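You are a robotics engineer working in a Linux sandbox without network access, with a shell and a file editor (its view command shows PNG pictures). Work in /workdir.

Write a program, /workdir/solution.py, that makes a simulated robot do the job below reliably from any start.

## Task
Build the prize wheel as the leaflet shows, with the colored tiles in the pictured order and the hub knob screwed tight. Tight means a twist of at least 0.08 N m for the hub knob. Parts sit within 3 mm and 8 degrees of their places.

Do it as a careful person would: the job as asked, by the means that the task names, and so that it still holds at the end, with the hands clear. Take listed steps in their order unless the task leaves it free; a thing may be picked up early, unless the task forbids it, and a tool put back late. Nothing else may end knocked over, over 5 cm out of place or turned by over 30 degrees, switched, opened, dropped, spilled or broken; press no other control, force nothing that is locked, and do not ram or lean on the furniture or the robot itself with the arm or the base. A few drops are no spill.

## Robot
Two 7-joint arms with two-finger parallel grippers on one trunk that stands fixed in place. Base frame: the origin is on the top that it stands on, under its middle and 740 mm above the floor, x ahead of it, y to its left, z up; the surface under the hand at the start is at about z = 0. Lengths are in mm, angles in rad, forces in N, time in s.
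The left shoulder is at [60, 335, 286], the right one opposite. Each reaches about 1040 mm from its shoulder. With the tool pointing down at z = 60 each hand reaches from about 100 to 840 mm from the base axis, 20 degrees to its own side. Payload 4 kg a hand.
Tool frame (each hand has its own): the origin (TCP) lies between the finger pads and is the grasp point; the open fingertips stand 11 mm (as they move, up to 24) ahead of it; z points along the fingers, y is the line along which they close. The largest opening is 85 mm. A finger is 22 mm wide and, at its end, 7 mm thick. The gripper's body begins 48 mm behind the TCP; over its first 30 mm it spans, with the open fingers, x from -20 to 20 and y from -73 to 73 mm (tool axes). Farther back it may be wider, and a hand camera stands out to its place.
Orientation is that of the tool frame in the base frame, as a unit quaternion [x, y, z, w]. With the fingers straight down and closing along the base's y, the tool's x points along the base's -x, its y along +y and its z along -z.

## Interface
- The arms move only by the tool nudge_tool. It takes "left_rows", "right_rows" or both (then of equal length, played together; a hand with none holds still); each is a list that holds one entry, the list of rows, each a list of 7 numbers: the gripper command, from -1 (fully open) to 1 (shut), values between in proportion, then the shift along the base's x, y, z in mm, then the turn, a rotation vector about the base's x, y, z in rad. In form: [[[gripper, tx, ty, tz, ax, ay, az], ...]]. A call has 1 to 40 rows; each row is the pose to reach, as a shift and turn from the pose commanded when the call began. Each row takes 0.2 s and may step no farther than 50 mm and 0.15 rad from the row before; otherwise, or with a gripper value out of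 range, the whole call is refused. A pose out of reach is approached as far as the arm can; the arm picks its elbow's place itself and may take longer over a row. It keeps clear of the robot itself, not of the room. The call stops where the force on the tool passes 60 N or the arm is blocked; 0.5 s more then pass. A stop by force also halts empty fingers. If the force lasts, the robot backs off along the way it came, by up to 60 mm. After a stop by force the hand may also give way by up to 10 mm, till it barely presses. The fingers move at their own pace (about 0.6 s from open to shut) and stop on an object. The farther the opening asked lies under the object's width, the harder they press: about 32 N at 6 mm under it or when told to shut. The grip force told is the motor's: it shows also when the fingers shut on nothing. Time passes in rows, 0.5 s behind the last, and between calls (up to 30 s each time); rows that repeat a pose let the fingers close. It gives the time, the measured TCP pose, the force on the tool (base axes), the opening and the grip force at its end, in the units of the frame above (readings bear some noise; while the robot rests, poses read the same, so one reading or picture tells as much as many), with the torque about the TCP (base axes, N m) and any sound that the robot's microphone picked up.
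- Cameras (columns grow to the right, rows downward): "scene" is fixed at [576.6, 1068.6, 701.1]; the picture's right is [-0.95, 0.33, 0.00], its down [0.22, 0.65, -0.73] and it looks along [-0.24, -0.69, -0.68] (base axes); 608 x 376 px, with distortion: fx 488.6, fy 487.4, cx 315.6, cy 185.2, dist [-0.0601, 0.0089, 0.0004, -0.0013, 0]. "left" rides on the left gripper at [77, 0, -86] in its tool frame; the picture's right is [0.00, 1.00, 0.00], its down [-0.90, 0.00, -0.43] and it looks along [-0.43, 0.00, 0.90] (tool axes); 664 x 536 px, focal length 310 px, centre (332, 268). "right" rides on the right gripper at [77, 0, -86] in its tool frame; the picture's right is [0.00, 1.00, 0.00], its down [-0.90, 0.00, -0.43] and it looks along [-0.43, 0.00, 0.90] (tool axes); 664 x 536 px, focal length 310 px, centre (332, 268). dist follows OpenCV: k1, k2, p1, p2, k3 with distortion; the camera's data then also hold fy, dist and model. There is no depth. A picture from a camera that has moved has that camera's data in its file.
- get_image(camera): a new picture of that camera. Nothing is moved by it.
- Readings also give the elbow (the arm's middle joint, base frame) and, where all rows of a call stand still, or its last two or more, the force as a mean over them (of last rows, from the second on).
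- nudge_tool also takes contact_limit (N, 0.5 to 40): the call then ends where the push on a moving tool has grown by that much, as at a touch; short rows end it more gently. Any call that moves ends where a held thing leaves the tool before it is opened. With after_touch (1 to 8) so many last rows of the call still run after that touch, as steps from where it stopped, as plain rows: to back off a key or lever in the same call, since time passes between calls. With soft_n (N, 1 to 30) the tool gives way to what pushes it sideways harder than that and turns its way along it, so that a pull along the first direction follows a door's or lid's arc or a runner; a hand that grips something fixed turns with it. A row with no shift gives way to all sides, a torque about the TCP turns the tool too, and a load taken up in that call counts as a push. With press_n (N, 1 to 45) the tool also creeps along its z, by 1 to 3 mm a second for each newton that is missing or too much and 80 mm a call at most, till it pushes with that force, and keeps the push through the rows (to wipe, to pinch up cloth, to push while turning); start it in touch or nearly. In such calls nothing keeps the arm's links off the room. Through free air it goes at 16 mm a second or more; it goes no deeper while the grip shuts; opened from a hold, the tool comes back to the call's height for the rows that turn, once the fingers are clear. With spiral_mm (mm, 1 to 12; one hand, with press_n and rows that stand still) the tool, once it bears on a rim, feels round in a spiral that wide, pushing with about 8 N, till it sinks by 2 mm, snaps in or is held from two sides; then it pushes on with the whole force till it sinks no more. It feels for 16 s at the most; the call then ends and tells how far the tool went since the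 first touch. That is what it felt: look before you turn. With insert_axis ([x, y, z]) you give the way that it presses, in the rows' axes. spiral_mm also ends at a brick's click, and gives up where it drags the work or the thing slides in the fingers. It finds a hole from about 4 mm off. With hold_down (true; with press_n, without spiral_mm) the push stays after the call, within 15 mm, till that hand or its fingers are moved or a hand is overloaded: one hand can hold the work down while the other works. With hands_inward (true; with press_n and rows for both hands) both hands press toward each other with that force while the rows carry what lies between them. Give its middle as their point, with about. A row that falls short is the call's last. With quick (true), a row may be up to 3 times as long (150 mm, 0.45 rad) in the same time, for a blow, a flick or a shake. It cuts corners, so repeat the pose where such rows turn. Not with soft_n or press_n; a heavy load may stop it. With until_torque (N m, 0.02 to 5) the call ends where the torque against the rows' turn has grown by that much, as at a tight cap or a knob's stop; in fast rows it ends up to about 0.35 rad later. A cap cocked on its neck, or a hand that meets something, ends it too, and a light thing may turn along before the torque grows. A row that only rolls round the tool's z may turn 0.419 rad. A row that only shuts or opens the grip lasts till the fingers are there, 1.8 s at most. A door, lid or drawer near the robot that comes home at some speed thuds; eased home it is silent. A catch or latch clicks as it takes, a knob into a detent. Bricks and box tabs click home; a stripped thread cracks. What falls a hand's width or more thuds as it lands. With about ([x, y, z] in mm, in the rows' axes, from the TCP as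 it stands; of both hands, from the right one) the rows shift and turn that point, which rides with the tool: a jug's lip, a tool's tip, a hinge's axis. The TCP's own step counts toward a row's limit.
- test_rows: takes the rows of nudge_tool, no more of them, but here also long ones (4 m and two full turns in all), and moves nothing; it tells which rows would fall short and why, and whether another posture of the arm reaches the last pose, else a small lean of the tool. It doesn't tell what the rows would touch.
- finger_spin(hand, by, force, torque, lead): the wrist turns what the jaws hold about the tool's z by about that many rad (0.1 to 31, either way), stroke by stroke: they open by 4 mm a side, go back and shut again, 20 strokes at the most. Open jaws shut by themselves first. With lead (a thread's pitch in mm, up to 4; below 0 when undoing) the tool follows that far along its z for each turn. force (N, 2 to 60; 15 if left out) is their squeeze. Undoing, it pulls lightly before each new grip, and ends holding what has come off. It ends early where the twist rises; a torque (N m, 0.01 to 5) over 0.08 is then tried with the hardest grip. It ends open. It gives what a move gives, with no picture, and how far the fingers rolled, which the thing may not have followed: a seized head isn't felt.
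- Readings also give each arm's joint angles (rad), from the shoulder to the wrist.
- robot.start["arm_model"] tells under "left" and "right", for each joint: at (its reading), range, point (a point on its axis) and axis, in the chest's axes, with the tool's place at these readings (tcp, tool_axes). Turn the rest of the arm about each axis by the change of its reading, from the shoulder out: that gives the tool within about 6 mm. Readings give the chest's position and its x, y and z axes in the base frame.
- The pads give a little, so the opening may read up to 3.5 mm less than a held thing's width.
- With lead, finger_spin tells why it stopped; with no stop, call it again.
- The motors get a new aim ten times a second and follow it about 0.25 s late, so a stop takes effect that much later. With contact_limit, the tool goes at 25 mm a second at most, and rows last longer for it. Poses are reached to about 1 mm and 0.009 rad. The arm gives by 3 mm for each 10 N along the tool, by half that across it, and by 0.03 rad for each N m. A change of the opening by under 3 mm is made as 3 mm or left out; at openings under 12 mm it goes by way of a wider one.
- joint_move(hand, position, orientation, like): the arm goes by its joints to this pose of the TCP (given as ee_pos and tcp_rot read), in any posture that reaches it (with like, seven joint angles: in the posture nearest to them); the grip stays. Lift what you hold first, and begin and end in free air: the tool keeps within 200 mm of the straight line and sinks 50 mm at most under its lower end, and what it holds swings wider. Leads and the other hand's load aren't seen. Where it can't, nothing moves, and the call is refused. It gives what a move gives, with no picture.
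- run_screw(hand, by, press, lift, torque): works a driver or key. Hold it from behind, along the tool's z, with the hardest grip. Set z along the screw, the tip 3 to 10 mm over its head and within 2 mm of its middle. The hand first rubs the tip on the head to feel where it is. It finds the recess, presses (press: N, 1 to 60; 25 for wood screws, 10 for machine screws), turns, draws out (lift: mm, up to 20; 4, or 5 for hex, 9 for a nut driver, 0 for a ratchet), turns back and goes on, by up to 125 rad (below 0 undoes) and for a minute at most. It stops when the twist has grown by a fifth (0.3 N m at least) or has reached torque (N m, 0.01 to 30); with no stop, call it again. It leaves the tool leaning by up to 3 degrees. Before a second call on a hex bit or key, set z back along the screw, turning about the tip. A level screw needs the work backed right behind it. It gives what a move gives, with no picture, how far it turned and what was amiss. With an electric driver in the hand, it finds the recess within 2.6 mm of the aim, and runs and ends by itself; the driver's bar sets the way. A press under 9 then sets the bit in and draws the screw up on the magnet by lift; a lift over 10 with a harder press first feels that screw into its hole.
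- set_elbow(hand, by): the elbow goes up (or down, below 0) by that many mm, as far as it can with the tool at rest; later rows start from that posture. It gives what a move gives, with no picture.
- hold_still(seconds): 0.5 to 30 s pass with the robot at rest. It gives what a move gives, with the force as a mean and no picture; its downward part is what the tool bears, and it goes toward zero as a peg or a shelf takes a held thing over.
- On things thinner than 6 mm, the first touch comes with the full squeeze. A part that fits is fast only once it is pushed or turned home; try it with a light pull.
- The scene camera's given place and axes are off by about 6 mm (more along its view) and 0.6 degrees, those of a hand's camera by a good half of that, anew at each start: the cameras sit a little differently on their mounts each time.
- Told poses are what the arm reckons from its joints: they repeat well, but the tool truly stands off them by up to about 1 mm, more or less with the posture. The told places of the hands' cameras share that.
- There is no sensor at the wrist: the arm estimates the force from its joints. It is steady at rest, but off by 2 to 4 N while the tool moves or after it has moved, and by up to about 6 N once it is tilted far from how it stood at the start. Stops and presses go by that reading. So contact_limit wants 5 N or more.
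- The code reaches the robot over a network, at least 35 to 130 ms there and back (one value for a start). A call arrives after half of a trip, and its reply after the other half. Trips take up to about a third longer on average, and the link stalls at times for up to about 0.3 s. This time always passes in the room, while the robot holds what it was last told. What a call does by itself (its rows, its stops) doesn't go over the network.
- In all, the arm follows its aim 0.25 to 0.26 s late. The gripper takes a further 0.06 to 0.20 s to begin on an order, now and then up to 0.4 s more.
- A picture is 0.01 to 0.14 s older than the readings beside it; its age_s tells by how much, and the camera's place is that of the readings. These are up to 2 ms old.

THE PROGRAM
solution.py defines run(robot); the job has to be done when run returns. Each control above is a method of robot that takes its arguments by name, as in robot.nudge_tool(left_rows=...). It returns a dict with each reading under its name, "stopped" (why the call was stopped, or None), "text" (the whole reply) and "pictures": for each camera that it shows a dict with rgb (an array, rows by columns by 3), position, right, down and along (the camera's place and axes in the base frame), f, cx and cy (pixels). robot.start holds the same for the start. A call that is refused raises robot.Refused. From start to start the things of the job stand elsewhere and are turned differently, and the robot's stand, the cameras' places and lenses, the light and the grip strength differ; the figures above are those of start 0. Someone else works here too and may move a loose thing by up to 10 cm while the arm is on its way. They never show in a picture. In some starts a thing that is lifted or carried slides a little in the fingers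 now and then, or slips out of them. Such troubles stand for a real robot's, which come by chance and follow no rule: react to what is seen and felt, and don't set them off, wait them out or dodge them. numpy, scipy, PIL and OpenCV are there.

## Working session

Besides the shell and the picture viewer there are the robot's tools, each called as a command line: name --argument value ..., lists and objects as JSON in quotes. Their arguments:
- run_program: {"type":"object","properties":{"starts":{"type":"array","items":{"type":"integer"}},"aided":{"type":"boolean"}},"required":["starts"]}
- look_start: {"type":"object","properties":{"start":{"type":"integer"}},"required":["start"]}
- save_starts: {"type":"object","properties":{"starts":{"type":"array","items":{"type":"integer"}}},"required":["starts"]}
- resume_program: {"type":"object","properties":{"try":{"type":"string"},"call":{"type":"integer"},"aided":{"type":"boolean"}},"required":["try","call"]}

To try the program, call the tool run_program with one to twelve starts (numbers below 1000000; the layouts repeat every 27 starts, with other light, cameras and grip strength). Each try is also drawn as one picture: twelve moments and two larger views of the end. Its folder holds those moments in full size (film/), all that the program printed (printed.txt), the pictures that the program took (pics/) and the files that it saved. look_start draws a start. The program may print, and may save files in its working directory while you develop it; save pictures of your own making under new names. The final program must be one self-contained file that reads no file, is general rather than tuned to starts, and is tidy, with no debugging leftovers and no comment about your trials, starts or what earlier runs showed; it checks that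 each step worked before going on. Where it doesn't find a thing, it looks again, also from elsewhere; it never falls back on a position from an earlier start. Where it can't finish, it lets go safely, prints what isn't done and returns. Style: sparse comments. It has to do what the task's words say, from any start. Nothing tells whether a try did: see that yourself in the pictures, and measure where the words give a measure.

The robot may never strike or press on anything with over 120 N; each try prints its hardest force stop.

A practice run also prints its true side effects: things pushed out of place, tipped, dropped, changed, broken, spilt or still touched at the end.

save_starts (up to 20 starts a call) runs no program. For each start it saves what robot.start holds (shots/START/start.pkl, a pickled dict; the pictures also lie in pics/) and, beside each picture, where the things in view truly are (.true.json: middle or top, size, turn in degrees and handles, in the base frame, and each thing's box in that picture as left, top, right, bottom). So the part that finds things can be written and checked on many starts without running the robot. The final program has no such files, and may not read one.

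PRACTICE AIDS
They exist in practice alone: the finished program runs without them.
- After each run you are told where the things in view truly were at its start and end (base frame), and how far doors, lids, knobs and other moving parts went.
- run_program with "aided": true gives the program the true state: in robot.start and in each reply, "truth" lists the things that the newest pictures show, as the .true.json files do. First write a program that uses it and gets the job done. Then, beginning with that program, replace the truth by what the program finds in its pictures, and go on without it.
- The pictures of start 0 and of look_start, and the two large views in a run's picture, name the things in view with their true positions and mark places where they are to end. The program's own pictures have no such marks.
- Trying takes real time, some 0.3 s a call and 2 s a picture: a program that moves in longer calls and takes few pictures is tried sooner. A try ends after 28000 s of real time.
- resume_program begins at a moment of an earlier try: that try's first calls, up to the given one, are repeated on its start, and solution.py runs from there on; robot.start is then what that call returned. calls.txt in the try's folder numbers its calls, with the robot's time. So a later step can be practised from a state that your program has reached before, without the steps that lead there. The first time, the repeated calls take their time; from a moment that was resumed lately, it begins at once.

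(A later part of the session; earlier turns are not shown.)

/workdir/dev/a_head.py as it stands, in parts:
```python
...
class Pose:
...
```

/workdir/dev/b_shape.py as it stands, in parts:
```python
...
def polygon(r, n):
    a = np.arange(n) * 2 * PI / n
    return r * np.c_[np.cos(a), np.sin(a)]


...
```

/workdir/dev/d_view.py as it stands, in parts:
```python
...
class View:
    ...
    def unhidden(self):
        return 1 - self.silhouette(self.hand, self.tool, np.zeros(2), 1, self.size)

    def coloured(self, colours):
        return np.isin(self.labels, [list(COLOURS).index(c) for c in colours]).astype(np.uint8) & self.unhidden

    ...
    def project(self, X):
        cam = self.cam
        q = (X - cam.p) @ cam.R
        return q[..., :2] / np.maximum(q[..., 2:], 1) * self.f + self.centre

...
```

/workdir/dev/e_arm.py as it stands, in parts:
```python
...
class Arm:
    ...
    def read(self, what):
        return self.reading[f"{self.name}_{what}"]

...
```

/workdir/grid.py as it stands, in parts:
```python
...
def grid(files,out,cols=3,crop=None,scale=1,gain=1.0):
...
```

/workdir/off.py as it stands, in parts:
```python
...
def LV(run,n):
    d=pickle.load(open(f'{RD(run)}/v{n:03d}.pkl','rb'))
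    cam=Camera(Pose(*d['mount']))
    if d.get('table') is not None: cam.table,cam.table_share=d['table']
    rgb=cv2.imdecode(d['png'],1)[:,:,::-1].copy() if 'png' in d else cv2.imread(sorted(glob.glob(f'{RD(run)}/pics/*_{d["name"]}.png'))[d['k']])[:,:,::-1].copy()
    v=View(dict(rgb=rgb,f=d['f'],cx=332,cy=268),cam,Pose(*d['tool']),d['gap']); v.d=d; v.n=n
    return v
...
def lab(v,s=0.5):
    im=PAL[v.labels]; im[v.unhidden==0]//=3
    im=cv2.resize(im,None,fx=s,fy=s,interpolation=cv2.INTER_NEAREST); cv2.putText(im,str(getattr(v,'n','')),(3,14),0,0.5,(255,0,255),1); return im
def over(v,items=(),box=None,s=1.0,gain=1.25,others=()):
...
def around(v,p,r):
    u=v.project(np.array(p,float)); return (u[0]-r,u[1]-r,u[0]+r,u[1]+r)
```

run_program --starts '[11]' --aided true

```text
start 11: the program ran to its end; ended at 15 s after 24 calls; force stops 0; side effects: none; picture: runs/018_start11/film.png
truly, at the start (base frame, mm): prize wheel foot middle [370.0, 350.0, 36.0], turned -135.0 degrees; ball bearing middle [437.0, 675.0, 15.0], turned -111.0 degrees; wooden wheel middle [588.0, 472.0, 16.0], turned -133.0 degrees; prize tile middle [355.0, 126.0, 7.0], turned -119.0 degrees; brass peg middle [470.0, 647.0, 27.0], turned -135.0 degrees; prize tile middle [128.0, 277.0, 7.0], turned -133.0 degrees; brass peg middle [442.0, 619.0, 27.0], turned -135.0 degrees; prize tile middle [143.0, 134.0, 7.0], turned -151.0 degrees; brass peg middle [414.0, 590.0, 27.0], turned -135.0 degrees; prize tile middle [229.0, 57.0, 7.0], turned -116.0 degrees; brass peg middle [385.0, 562.0, 27.0], turned -135.0 degrees; prize tile middle [237.0, 233.0, 7.0], turned -162.0 degrees; brass peg middle [357.0, 534.0, 27.0], turned -135.0 degrees; brass peg middle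 [329.0, 506.0, 27.0], turned -135.0 degrees; nylon washer middle [393.0, 628.0, 17.0], turned -139.0 degrees; pointer post middle [231.0, 440.0, 44.0], turned -135.0 degrees
truly, at the end (base frame, mm): prize wheel foot middle [370.0, 350.0, 36.0], turned -135.0 degrees; ball bearing middle [437.0, 675.0, 15.0], turned -111.0 degrees; wooden wheel middle [588.0, 472.0, 16.0], turned -133.0 degrees; prize tile middle [355.0, 126.0, 7.0], turned -119.0 degrees; brass peg middle [470.0, 647.0, 27.0], turned -135.0 degrees; prize tile middle [128.0, 277.0, 7.0], turned -133.0 degrees; brass peg middle [442.0, 619.0, 27.0], turned -135.0 degrees; prize tile middle [143.0, 134.0, 7.0], turned -151.0 degrees; brass peg middle [414.0, 590.0, 27.0], turned -135.0 degrees; prize tile middle [229.0, 57.0, 7.0], turned -116.0 degrees; brass peg middle [385.0, 562.0, 27.0], turned -135.0 degrees; prize tile middle [237.0, 233.0, 7.0], turned -162.0 degrees; brass peg middle [357.0, 534.0, 27.0], turned -135.0 degrees; brass peg middle [329.0, 506.0, 27.0], turned -135.0 degrees; nylon washer middle [393.0, 628.0, 17.0], turned -139.0 degrees; pointer post middle [231.0, 440.0, 44.0], turned -135.0 degrees
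0, 38.0], 'yaw': -135.0, 'tilt': 0, 'foot_top_z': [8.0, 46.0]}, {'name': 'prize tile', 'centre': [229.0, 57.0, 7.0], 'size': [80.0, 49.0, 13.0], 'yaw': -116.0, 'tilt': 0, 'foot_top_z': [0.0, 13.0]}, {'name': 'brass peg', 'centre': [385.0, 562.0, 27.0], 'size': [10.0, 10.0, 38.0], 'yaw': -135.0, 'tilt': 0, 'foot_top_z': [8.0, 46.0]}, {'name': 'prize tile', 'centre': [237.0, 233.0, 7.0], 'size': [80.0, 49.0, 13.0], 'yaw': -162.0, 'tilt': 0, 'foot_top_z': [0.0, 13.0]}, {'name': 'brass peg', 'centre': [357.0, 534.0, 27.0], 'size': [10.0, 10.0, 38.0], 'yaw': -135.0, 'tilt': 0, 'foot_top_z': [8.0, 46.0]}, {'name': 'brass peg', 'centre': [329.0, 506.0, 27.0], 'size': [10.0, 10.0, 38.0], 'yaw': -135.0, 'tilt': 0, 'foot_top_z': [8.0, 46.0]}, {'name': 'nylon washer', 'centre': [393.0, 628.0, 17.0], 'size': [26.0, 26.0, 4.0], 'yaw': -139.0, 'tilt': 0, 'foot_top_z': [15.0, 19.0]}, {'name': 'pointer post', 'centre': [231.0, 440.0, 44.0], 'size': [14.0, 14.0, 80.0], 'yaw': -135.0, 'tilt': 0, 'foot_top_z': [4.0, 84.0]}], 'pictures': {}}
89 0 -1
   10:noik
   20:noik
   30:q7=-0.0 every row is in reach
   40:q7=-0.0 every row is in reach
89 25 1
   10:noik
   20:noik
   30:noik
   40:noik
   50:noik
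   60:noik
89 25 -1
   10:noik
   20:noik
   30:q7=0.1 every row is in reach
   40:q7=0.0 every row is in reach
110 0 1
   10:noik
   20:noik
   30:noik
   40:noik
   50:noik
   60:noik
110 0 -1
   10:noik
   20:noik
   30:q7=-0.0 every row is in reach
   40:q7=-0.0 every row is in reach
110 25 1
   10:noik
   20:noik
   30:noik
   40:noik
   50:noik
   60:noik
110 25 -1
   10:noik
   20:noik
   30:q7=0.0 every row is in reach
   40:q7=0.0 every row is in reach
135 0 1
   10:noik
   20:noik
   30:noik
   40:noik
   50:noik
   60:noik
135 0 -1
   10:noik
   20:q7=-0.0 every row is in reach
   30:q7=0.0 every row is in reach
   40:q7=0.0 every row is in reach
135 25 1
   10:noik
   20:noik
   30:noik
   40:noik
   50:noik
   60:noik
135 25 -1
   10:noik
   20:noik
   30:q7=-0.0 every row is in reach
   40:q7=-0.0 every row is in reach
200 0 1
   10:noik
   20:noik
   30:noik
   40:noik
   50:noik
   60:noik
200 0 -1
   10:q7=0.0 every row is in reach
   20:q7=0.0 every row is in reach
   30:q7=0.0 every row is in reach
   40:q7=0.0 every row is in reach
200 25 1
   10:noik
   20:noik
   30:noik
   40:noik
   50:noik
   60:noik
200 25 -1
   10:q7=-0.1 every row is in reach
   20:q7=-0.1 every row is in reach
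   30:q7=-0.1 every row is in reach
   40:q7=-0.1 every row is in reach
```

```bash
cd /workdir; head -12 runs/018_start11/printed.txt | cut -c1-400
```

```text
hand 309.50008077543373 420.7913140738531 314.42398127369347 [[-3.05  3.05]
 [-2.2   2.2 ]
 [-3.05  3.05]
 [ 0.03  2.53]
 [-3.05  3.05]
 [-2.04  2.04]
 [-3.05  3.05]]
89 0 1
   10:noik
   20:noik
   30:noik
   40:noik
```

```bash
cd /workdir; cat > t1.py <<'E'
from off import *
vs=[LV('016',n) for n in (7,8,9,10,11,12)]
k=Pose([355.4,594.5,21])
grid([over(v,[],s=5,box=around(v,k.p,40)) for v in vs]+[over(v,[],s=5,box=around(v,k.p,40)) for v in [LV('011',n) for n in (9,10,13)]],'v/a.png',3)
E
python3 t1.py
```

```text
(no output)
```

View /workdir/v/a.png

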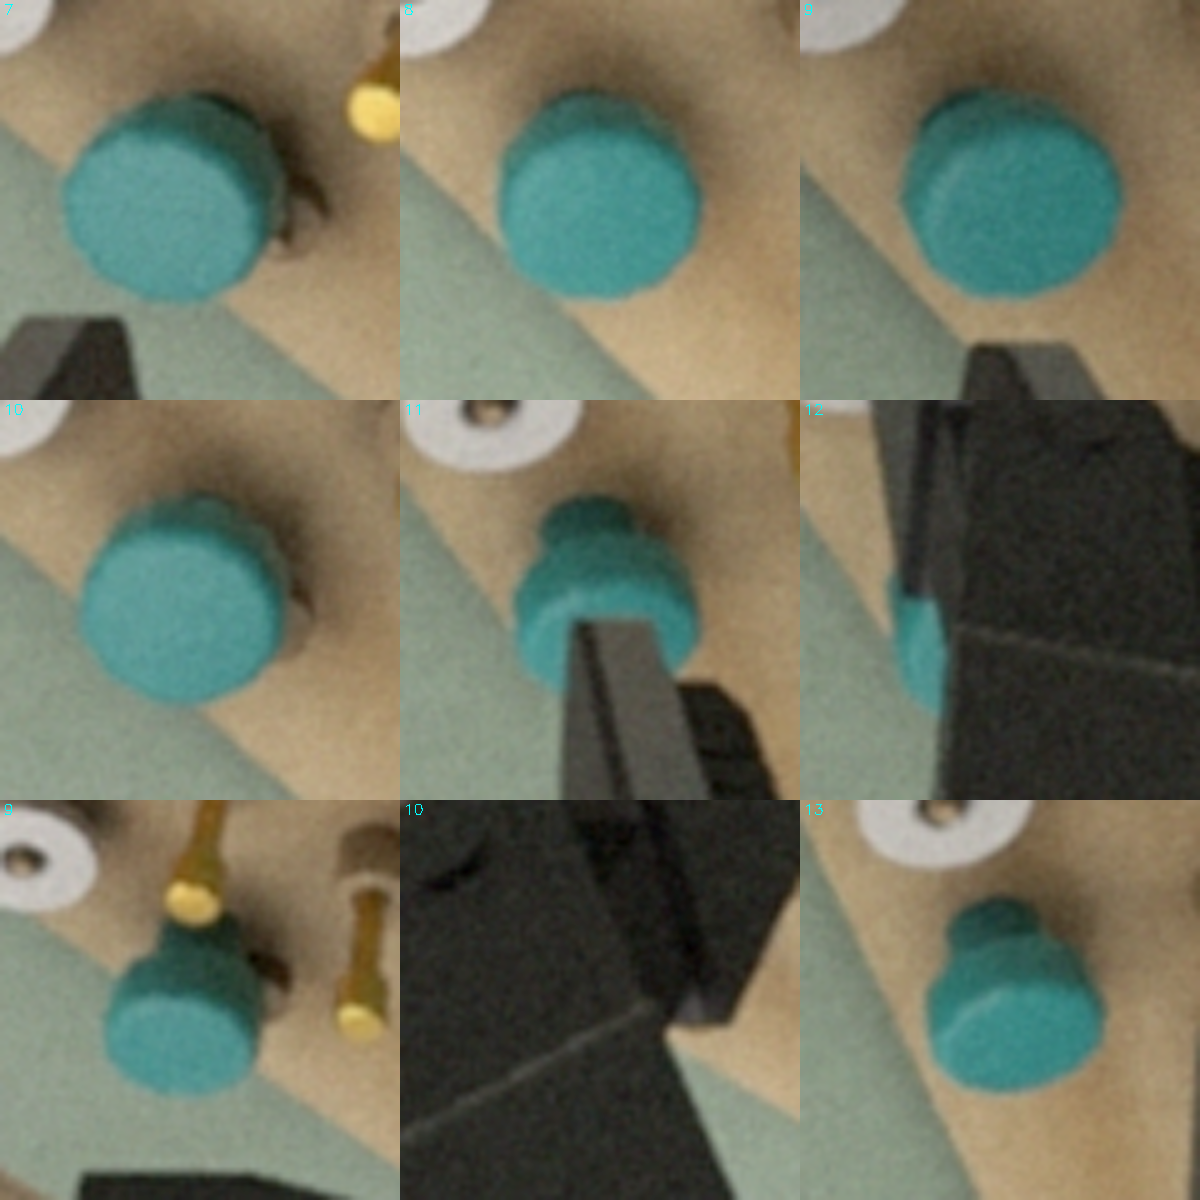

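```bash
cd /workdir; cat > t1.py <<'E'
from off import *
from scipy.optimize import minimize
vs=[LV('016',n) for n in (7,8,9,10,11)]+[LV('011',n) for n in (7,8,9,11,12,13)]
k=np.array([355.4,594.5,21])
S=6
data=[]
for v in vs:
    c=np.round(v.project(k))-40
    x,y=int(c[0]),int(c[1])
    lb=v.lab[y:y+80,x:x+80]
    a=cv2.resize(lb[...,1],None,fx=S,fy=S,interpolation=cv2.INTER_CUBIC)
    teal=cv2.resize(v.coloured(['teal'])[y:y+80,x:x+80].astype(np.float32),None,fx=S,fy=S)>0.5
    un=cv2.resize(v.unhidden[y:y+80,x:x+80],None,fx=S,fy=S)>0
    data.append((v,c,teal,un))
def rings(p):
    x,y,rn,z0,zc,rh,z1,z2,rt,z3=p
    return x,y,[[(rn,z0),(rn,z1)],[(rn,zc),(rh,z1),(rh,z2),(rt,z3)]]
def render(p,v,c):
    x,y,R=rings(p); m=np.zeros((80*S,80*S),np.uint8)
    for r in R:
        X=np.concatenate([np.c_[polygon(a,32)+(x,y),np.full(32,z)] for a,z in r])
        uv=(v.project(X)-c+.5)*S-.5
        cv2.fillConvexPoly(m,cv2.convexHull(np.round(uv*16).astype(np.int32)),1,8,4)
    return m>0
def loss(p):
    return sum(((render(p,v,c)^t)&u).sum() for v,c,t,u in data)/S/S/len(data)
p=np.array([355.4,595,8.9,8,20,14.9,23,31,13,33.])
for _ in range(3):
    r=minimize(loss,p,method='Nelder-Mead',options=dict(initial_simplex=np.r_[[p],p+np.eye(10)*1.0],maxfev=900)); p=r.x; print(p,r.fun)
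ims=[]
for v,c,t,u in data:
    im=cv2.resize(v.rgb[int(c[1]):int(c[1])+80,int(c[0]):int(c[0])+80,::-1],None,fx=S,fy=S,interpolation=cv2.INTER_CUBIC)
    cv2.drawContours(im,cv2.findContours(render(p,v,c).astype(np.uint8),0,1)[0],-1,(255,0,255)); ims.append(im[60:-60,60:-60])
grid(ims,'v/a.png',4)
E
python3 t1.py
```

```text
[359.42 597.24   6.7    9.84  18.77  12.54  22.42  29.69  14.09  31.34] 69.12121212121212
[359.43 597.24   6.66   9.54  19.13  12.58  22.71  29.98  14.07  31.34] 68.77272727272727
[359.43 597.24   6.66   9.54  19.13  12.58  22.71  29.98  14.07  31.34] 68.77272727272727
```

View /workdir/v/a.png

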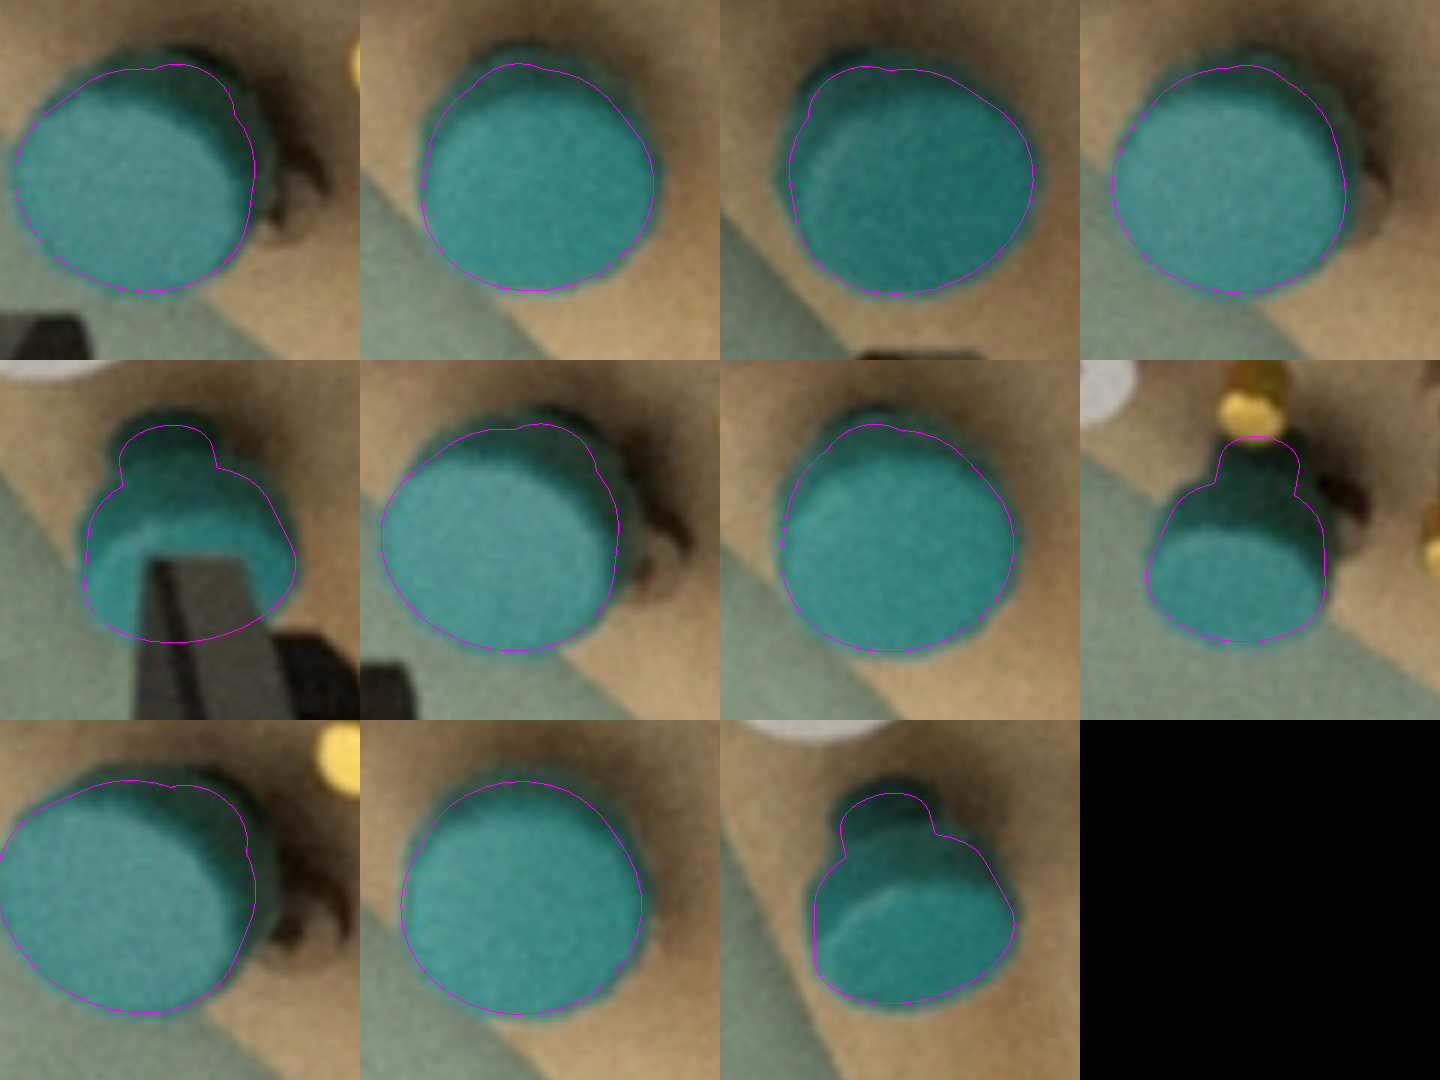

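```bash
cd /workdir; python3 - <<'E'
s=open('t1.py').read()
s=s.replace("teal=cv2.resize(v.coloured(['teal'])[y:y+80,x:x+80].astype(np.float32),None,fx=S,fy=S)>0.5",
"""lg=np.log(cv2.resize(cv2.GaussianBlur(v.rgb[y:y+80,x:x+80].astype(np.float32),(0,0),.6),None,fx=S,fy=S,interpolation=cv2.INTER_CUBIC).clip(0)+4)
    v.labels; T=np.dstack([lg[...,0]-lg[...,1],lg[...,2]-lg[...,1],lg[...,1]])-v.camera.table
    teal=(T[...,0]<-0.3)|((T[...,0]<-0.05)&(T[...,2]<-0.55))
    sh=teal&(T[...,2]<-0.6); print(np.percentile(T[sh],[10,50,90],axis=0).T.ravel(), np.median(T[teal&~sh],0))""")
s=s.replace("p=np.array([355.4,595,","p=np.array([358.4,597,")
open('t1.py','w').write(s)
E
python3 t1.py
```

```text
[-0.55 -0.34 -0.13 -0.16 -0.07 -0.02 -1.04 -0.76 -0.65] [-0.48  0.13  0.15]
[-0.53 -0.32 -0.1  -0.08 -0.01  0.02 -0.78 -0.66 -0.61] [-0.69  0.11 -0.03]
[-0.58 -0.37 -0.11 -0.07 -0.01  0.04 -0.93 -0.68 -0.62] [-0.82  0.11 -0.1 ]
[-0.52 -0.28 -0.1  -0.1  -0.05  0.01 -0.77 -0.7  -0.62] [-0.53  0.12  0.11]
[-0.66 -0.5  -0.14 -0.11 -0.03  0.03 -1.07 -0.78 -0.62] [-0.69  0.1  -0.13]
[-0.52 -0.3  -0.13 -0.12 -0.06  0.01 -0.96 -0.74 -0.63] [-0.49  0.13  0.15]
[-0.51 -0.33 -0.11 -0.07 -0.03  0.02 -0.83 -0.66 -0.62] [-0.7   0.11 -0.03]
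[-0.64 -0.46 -0.13 -0.19 -0.08  0.01 -1.36 -0.93 -0.69] [-0.6   0.11  0.01]
[-0.49 -0.3  -0.14 -0.15 -0.07 -0.03 -1.03 -0.72 -0.64] [-0.46  0.13  0.21]
[-0.37 -0.2  -0.07 -0.07 -0.03  0.01 -0.63 -0.62 -0.6 ] [-0.6   0.12  0.09]
[-0.65 -0.49 -0.16 -0.1   0.    0.06 -1.04 -0.79 -0.63] [-0.82  0.11 -0.01]
[359.54 596.99   8.37   8.78  20.45  14.    23.67  30.84  14.13  31.98] 48.368686868686865
[359.57 597.01   8.28   8.71  21.15  13.87  22.63  31.64  14.19  31.84] 47.12626262626263
[359.57 597.     8.28   8.7   21.4   13.86  22.65  31.7   14.17  31.85] 47.03787878787878
```

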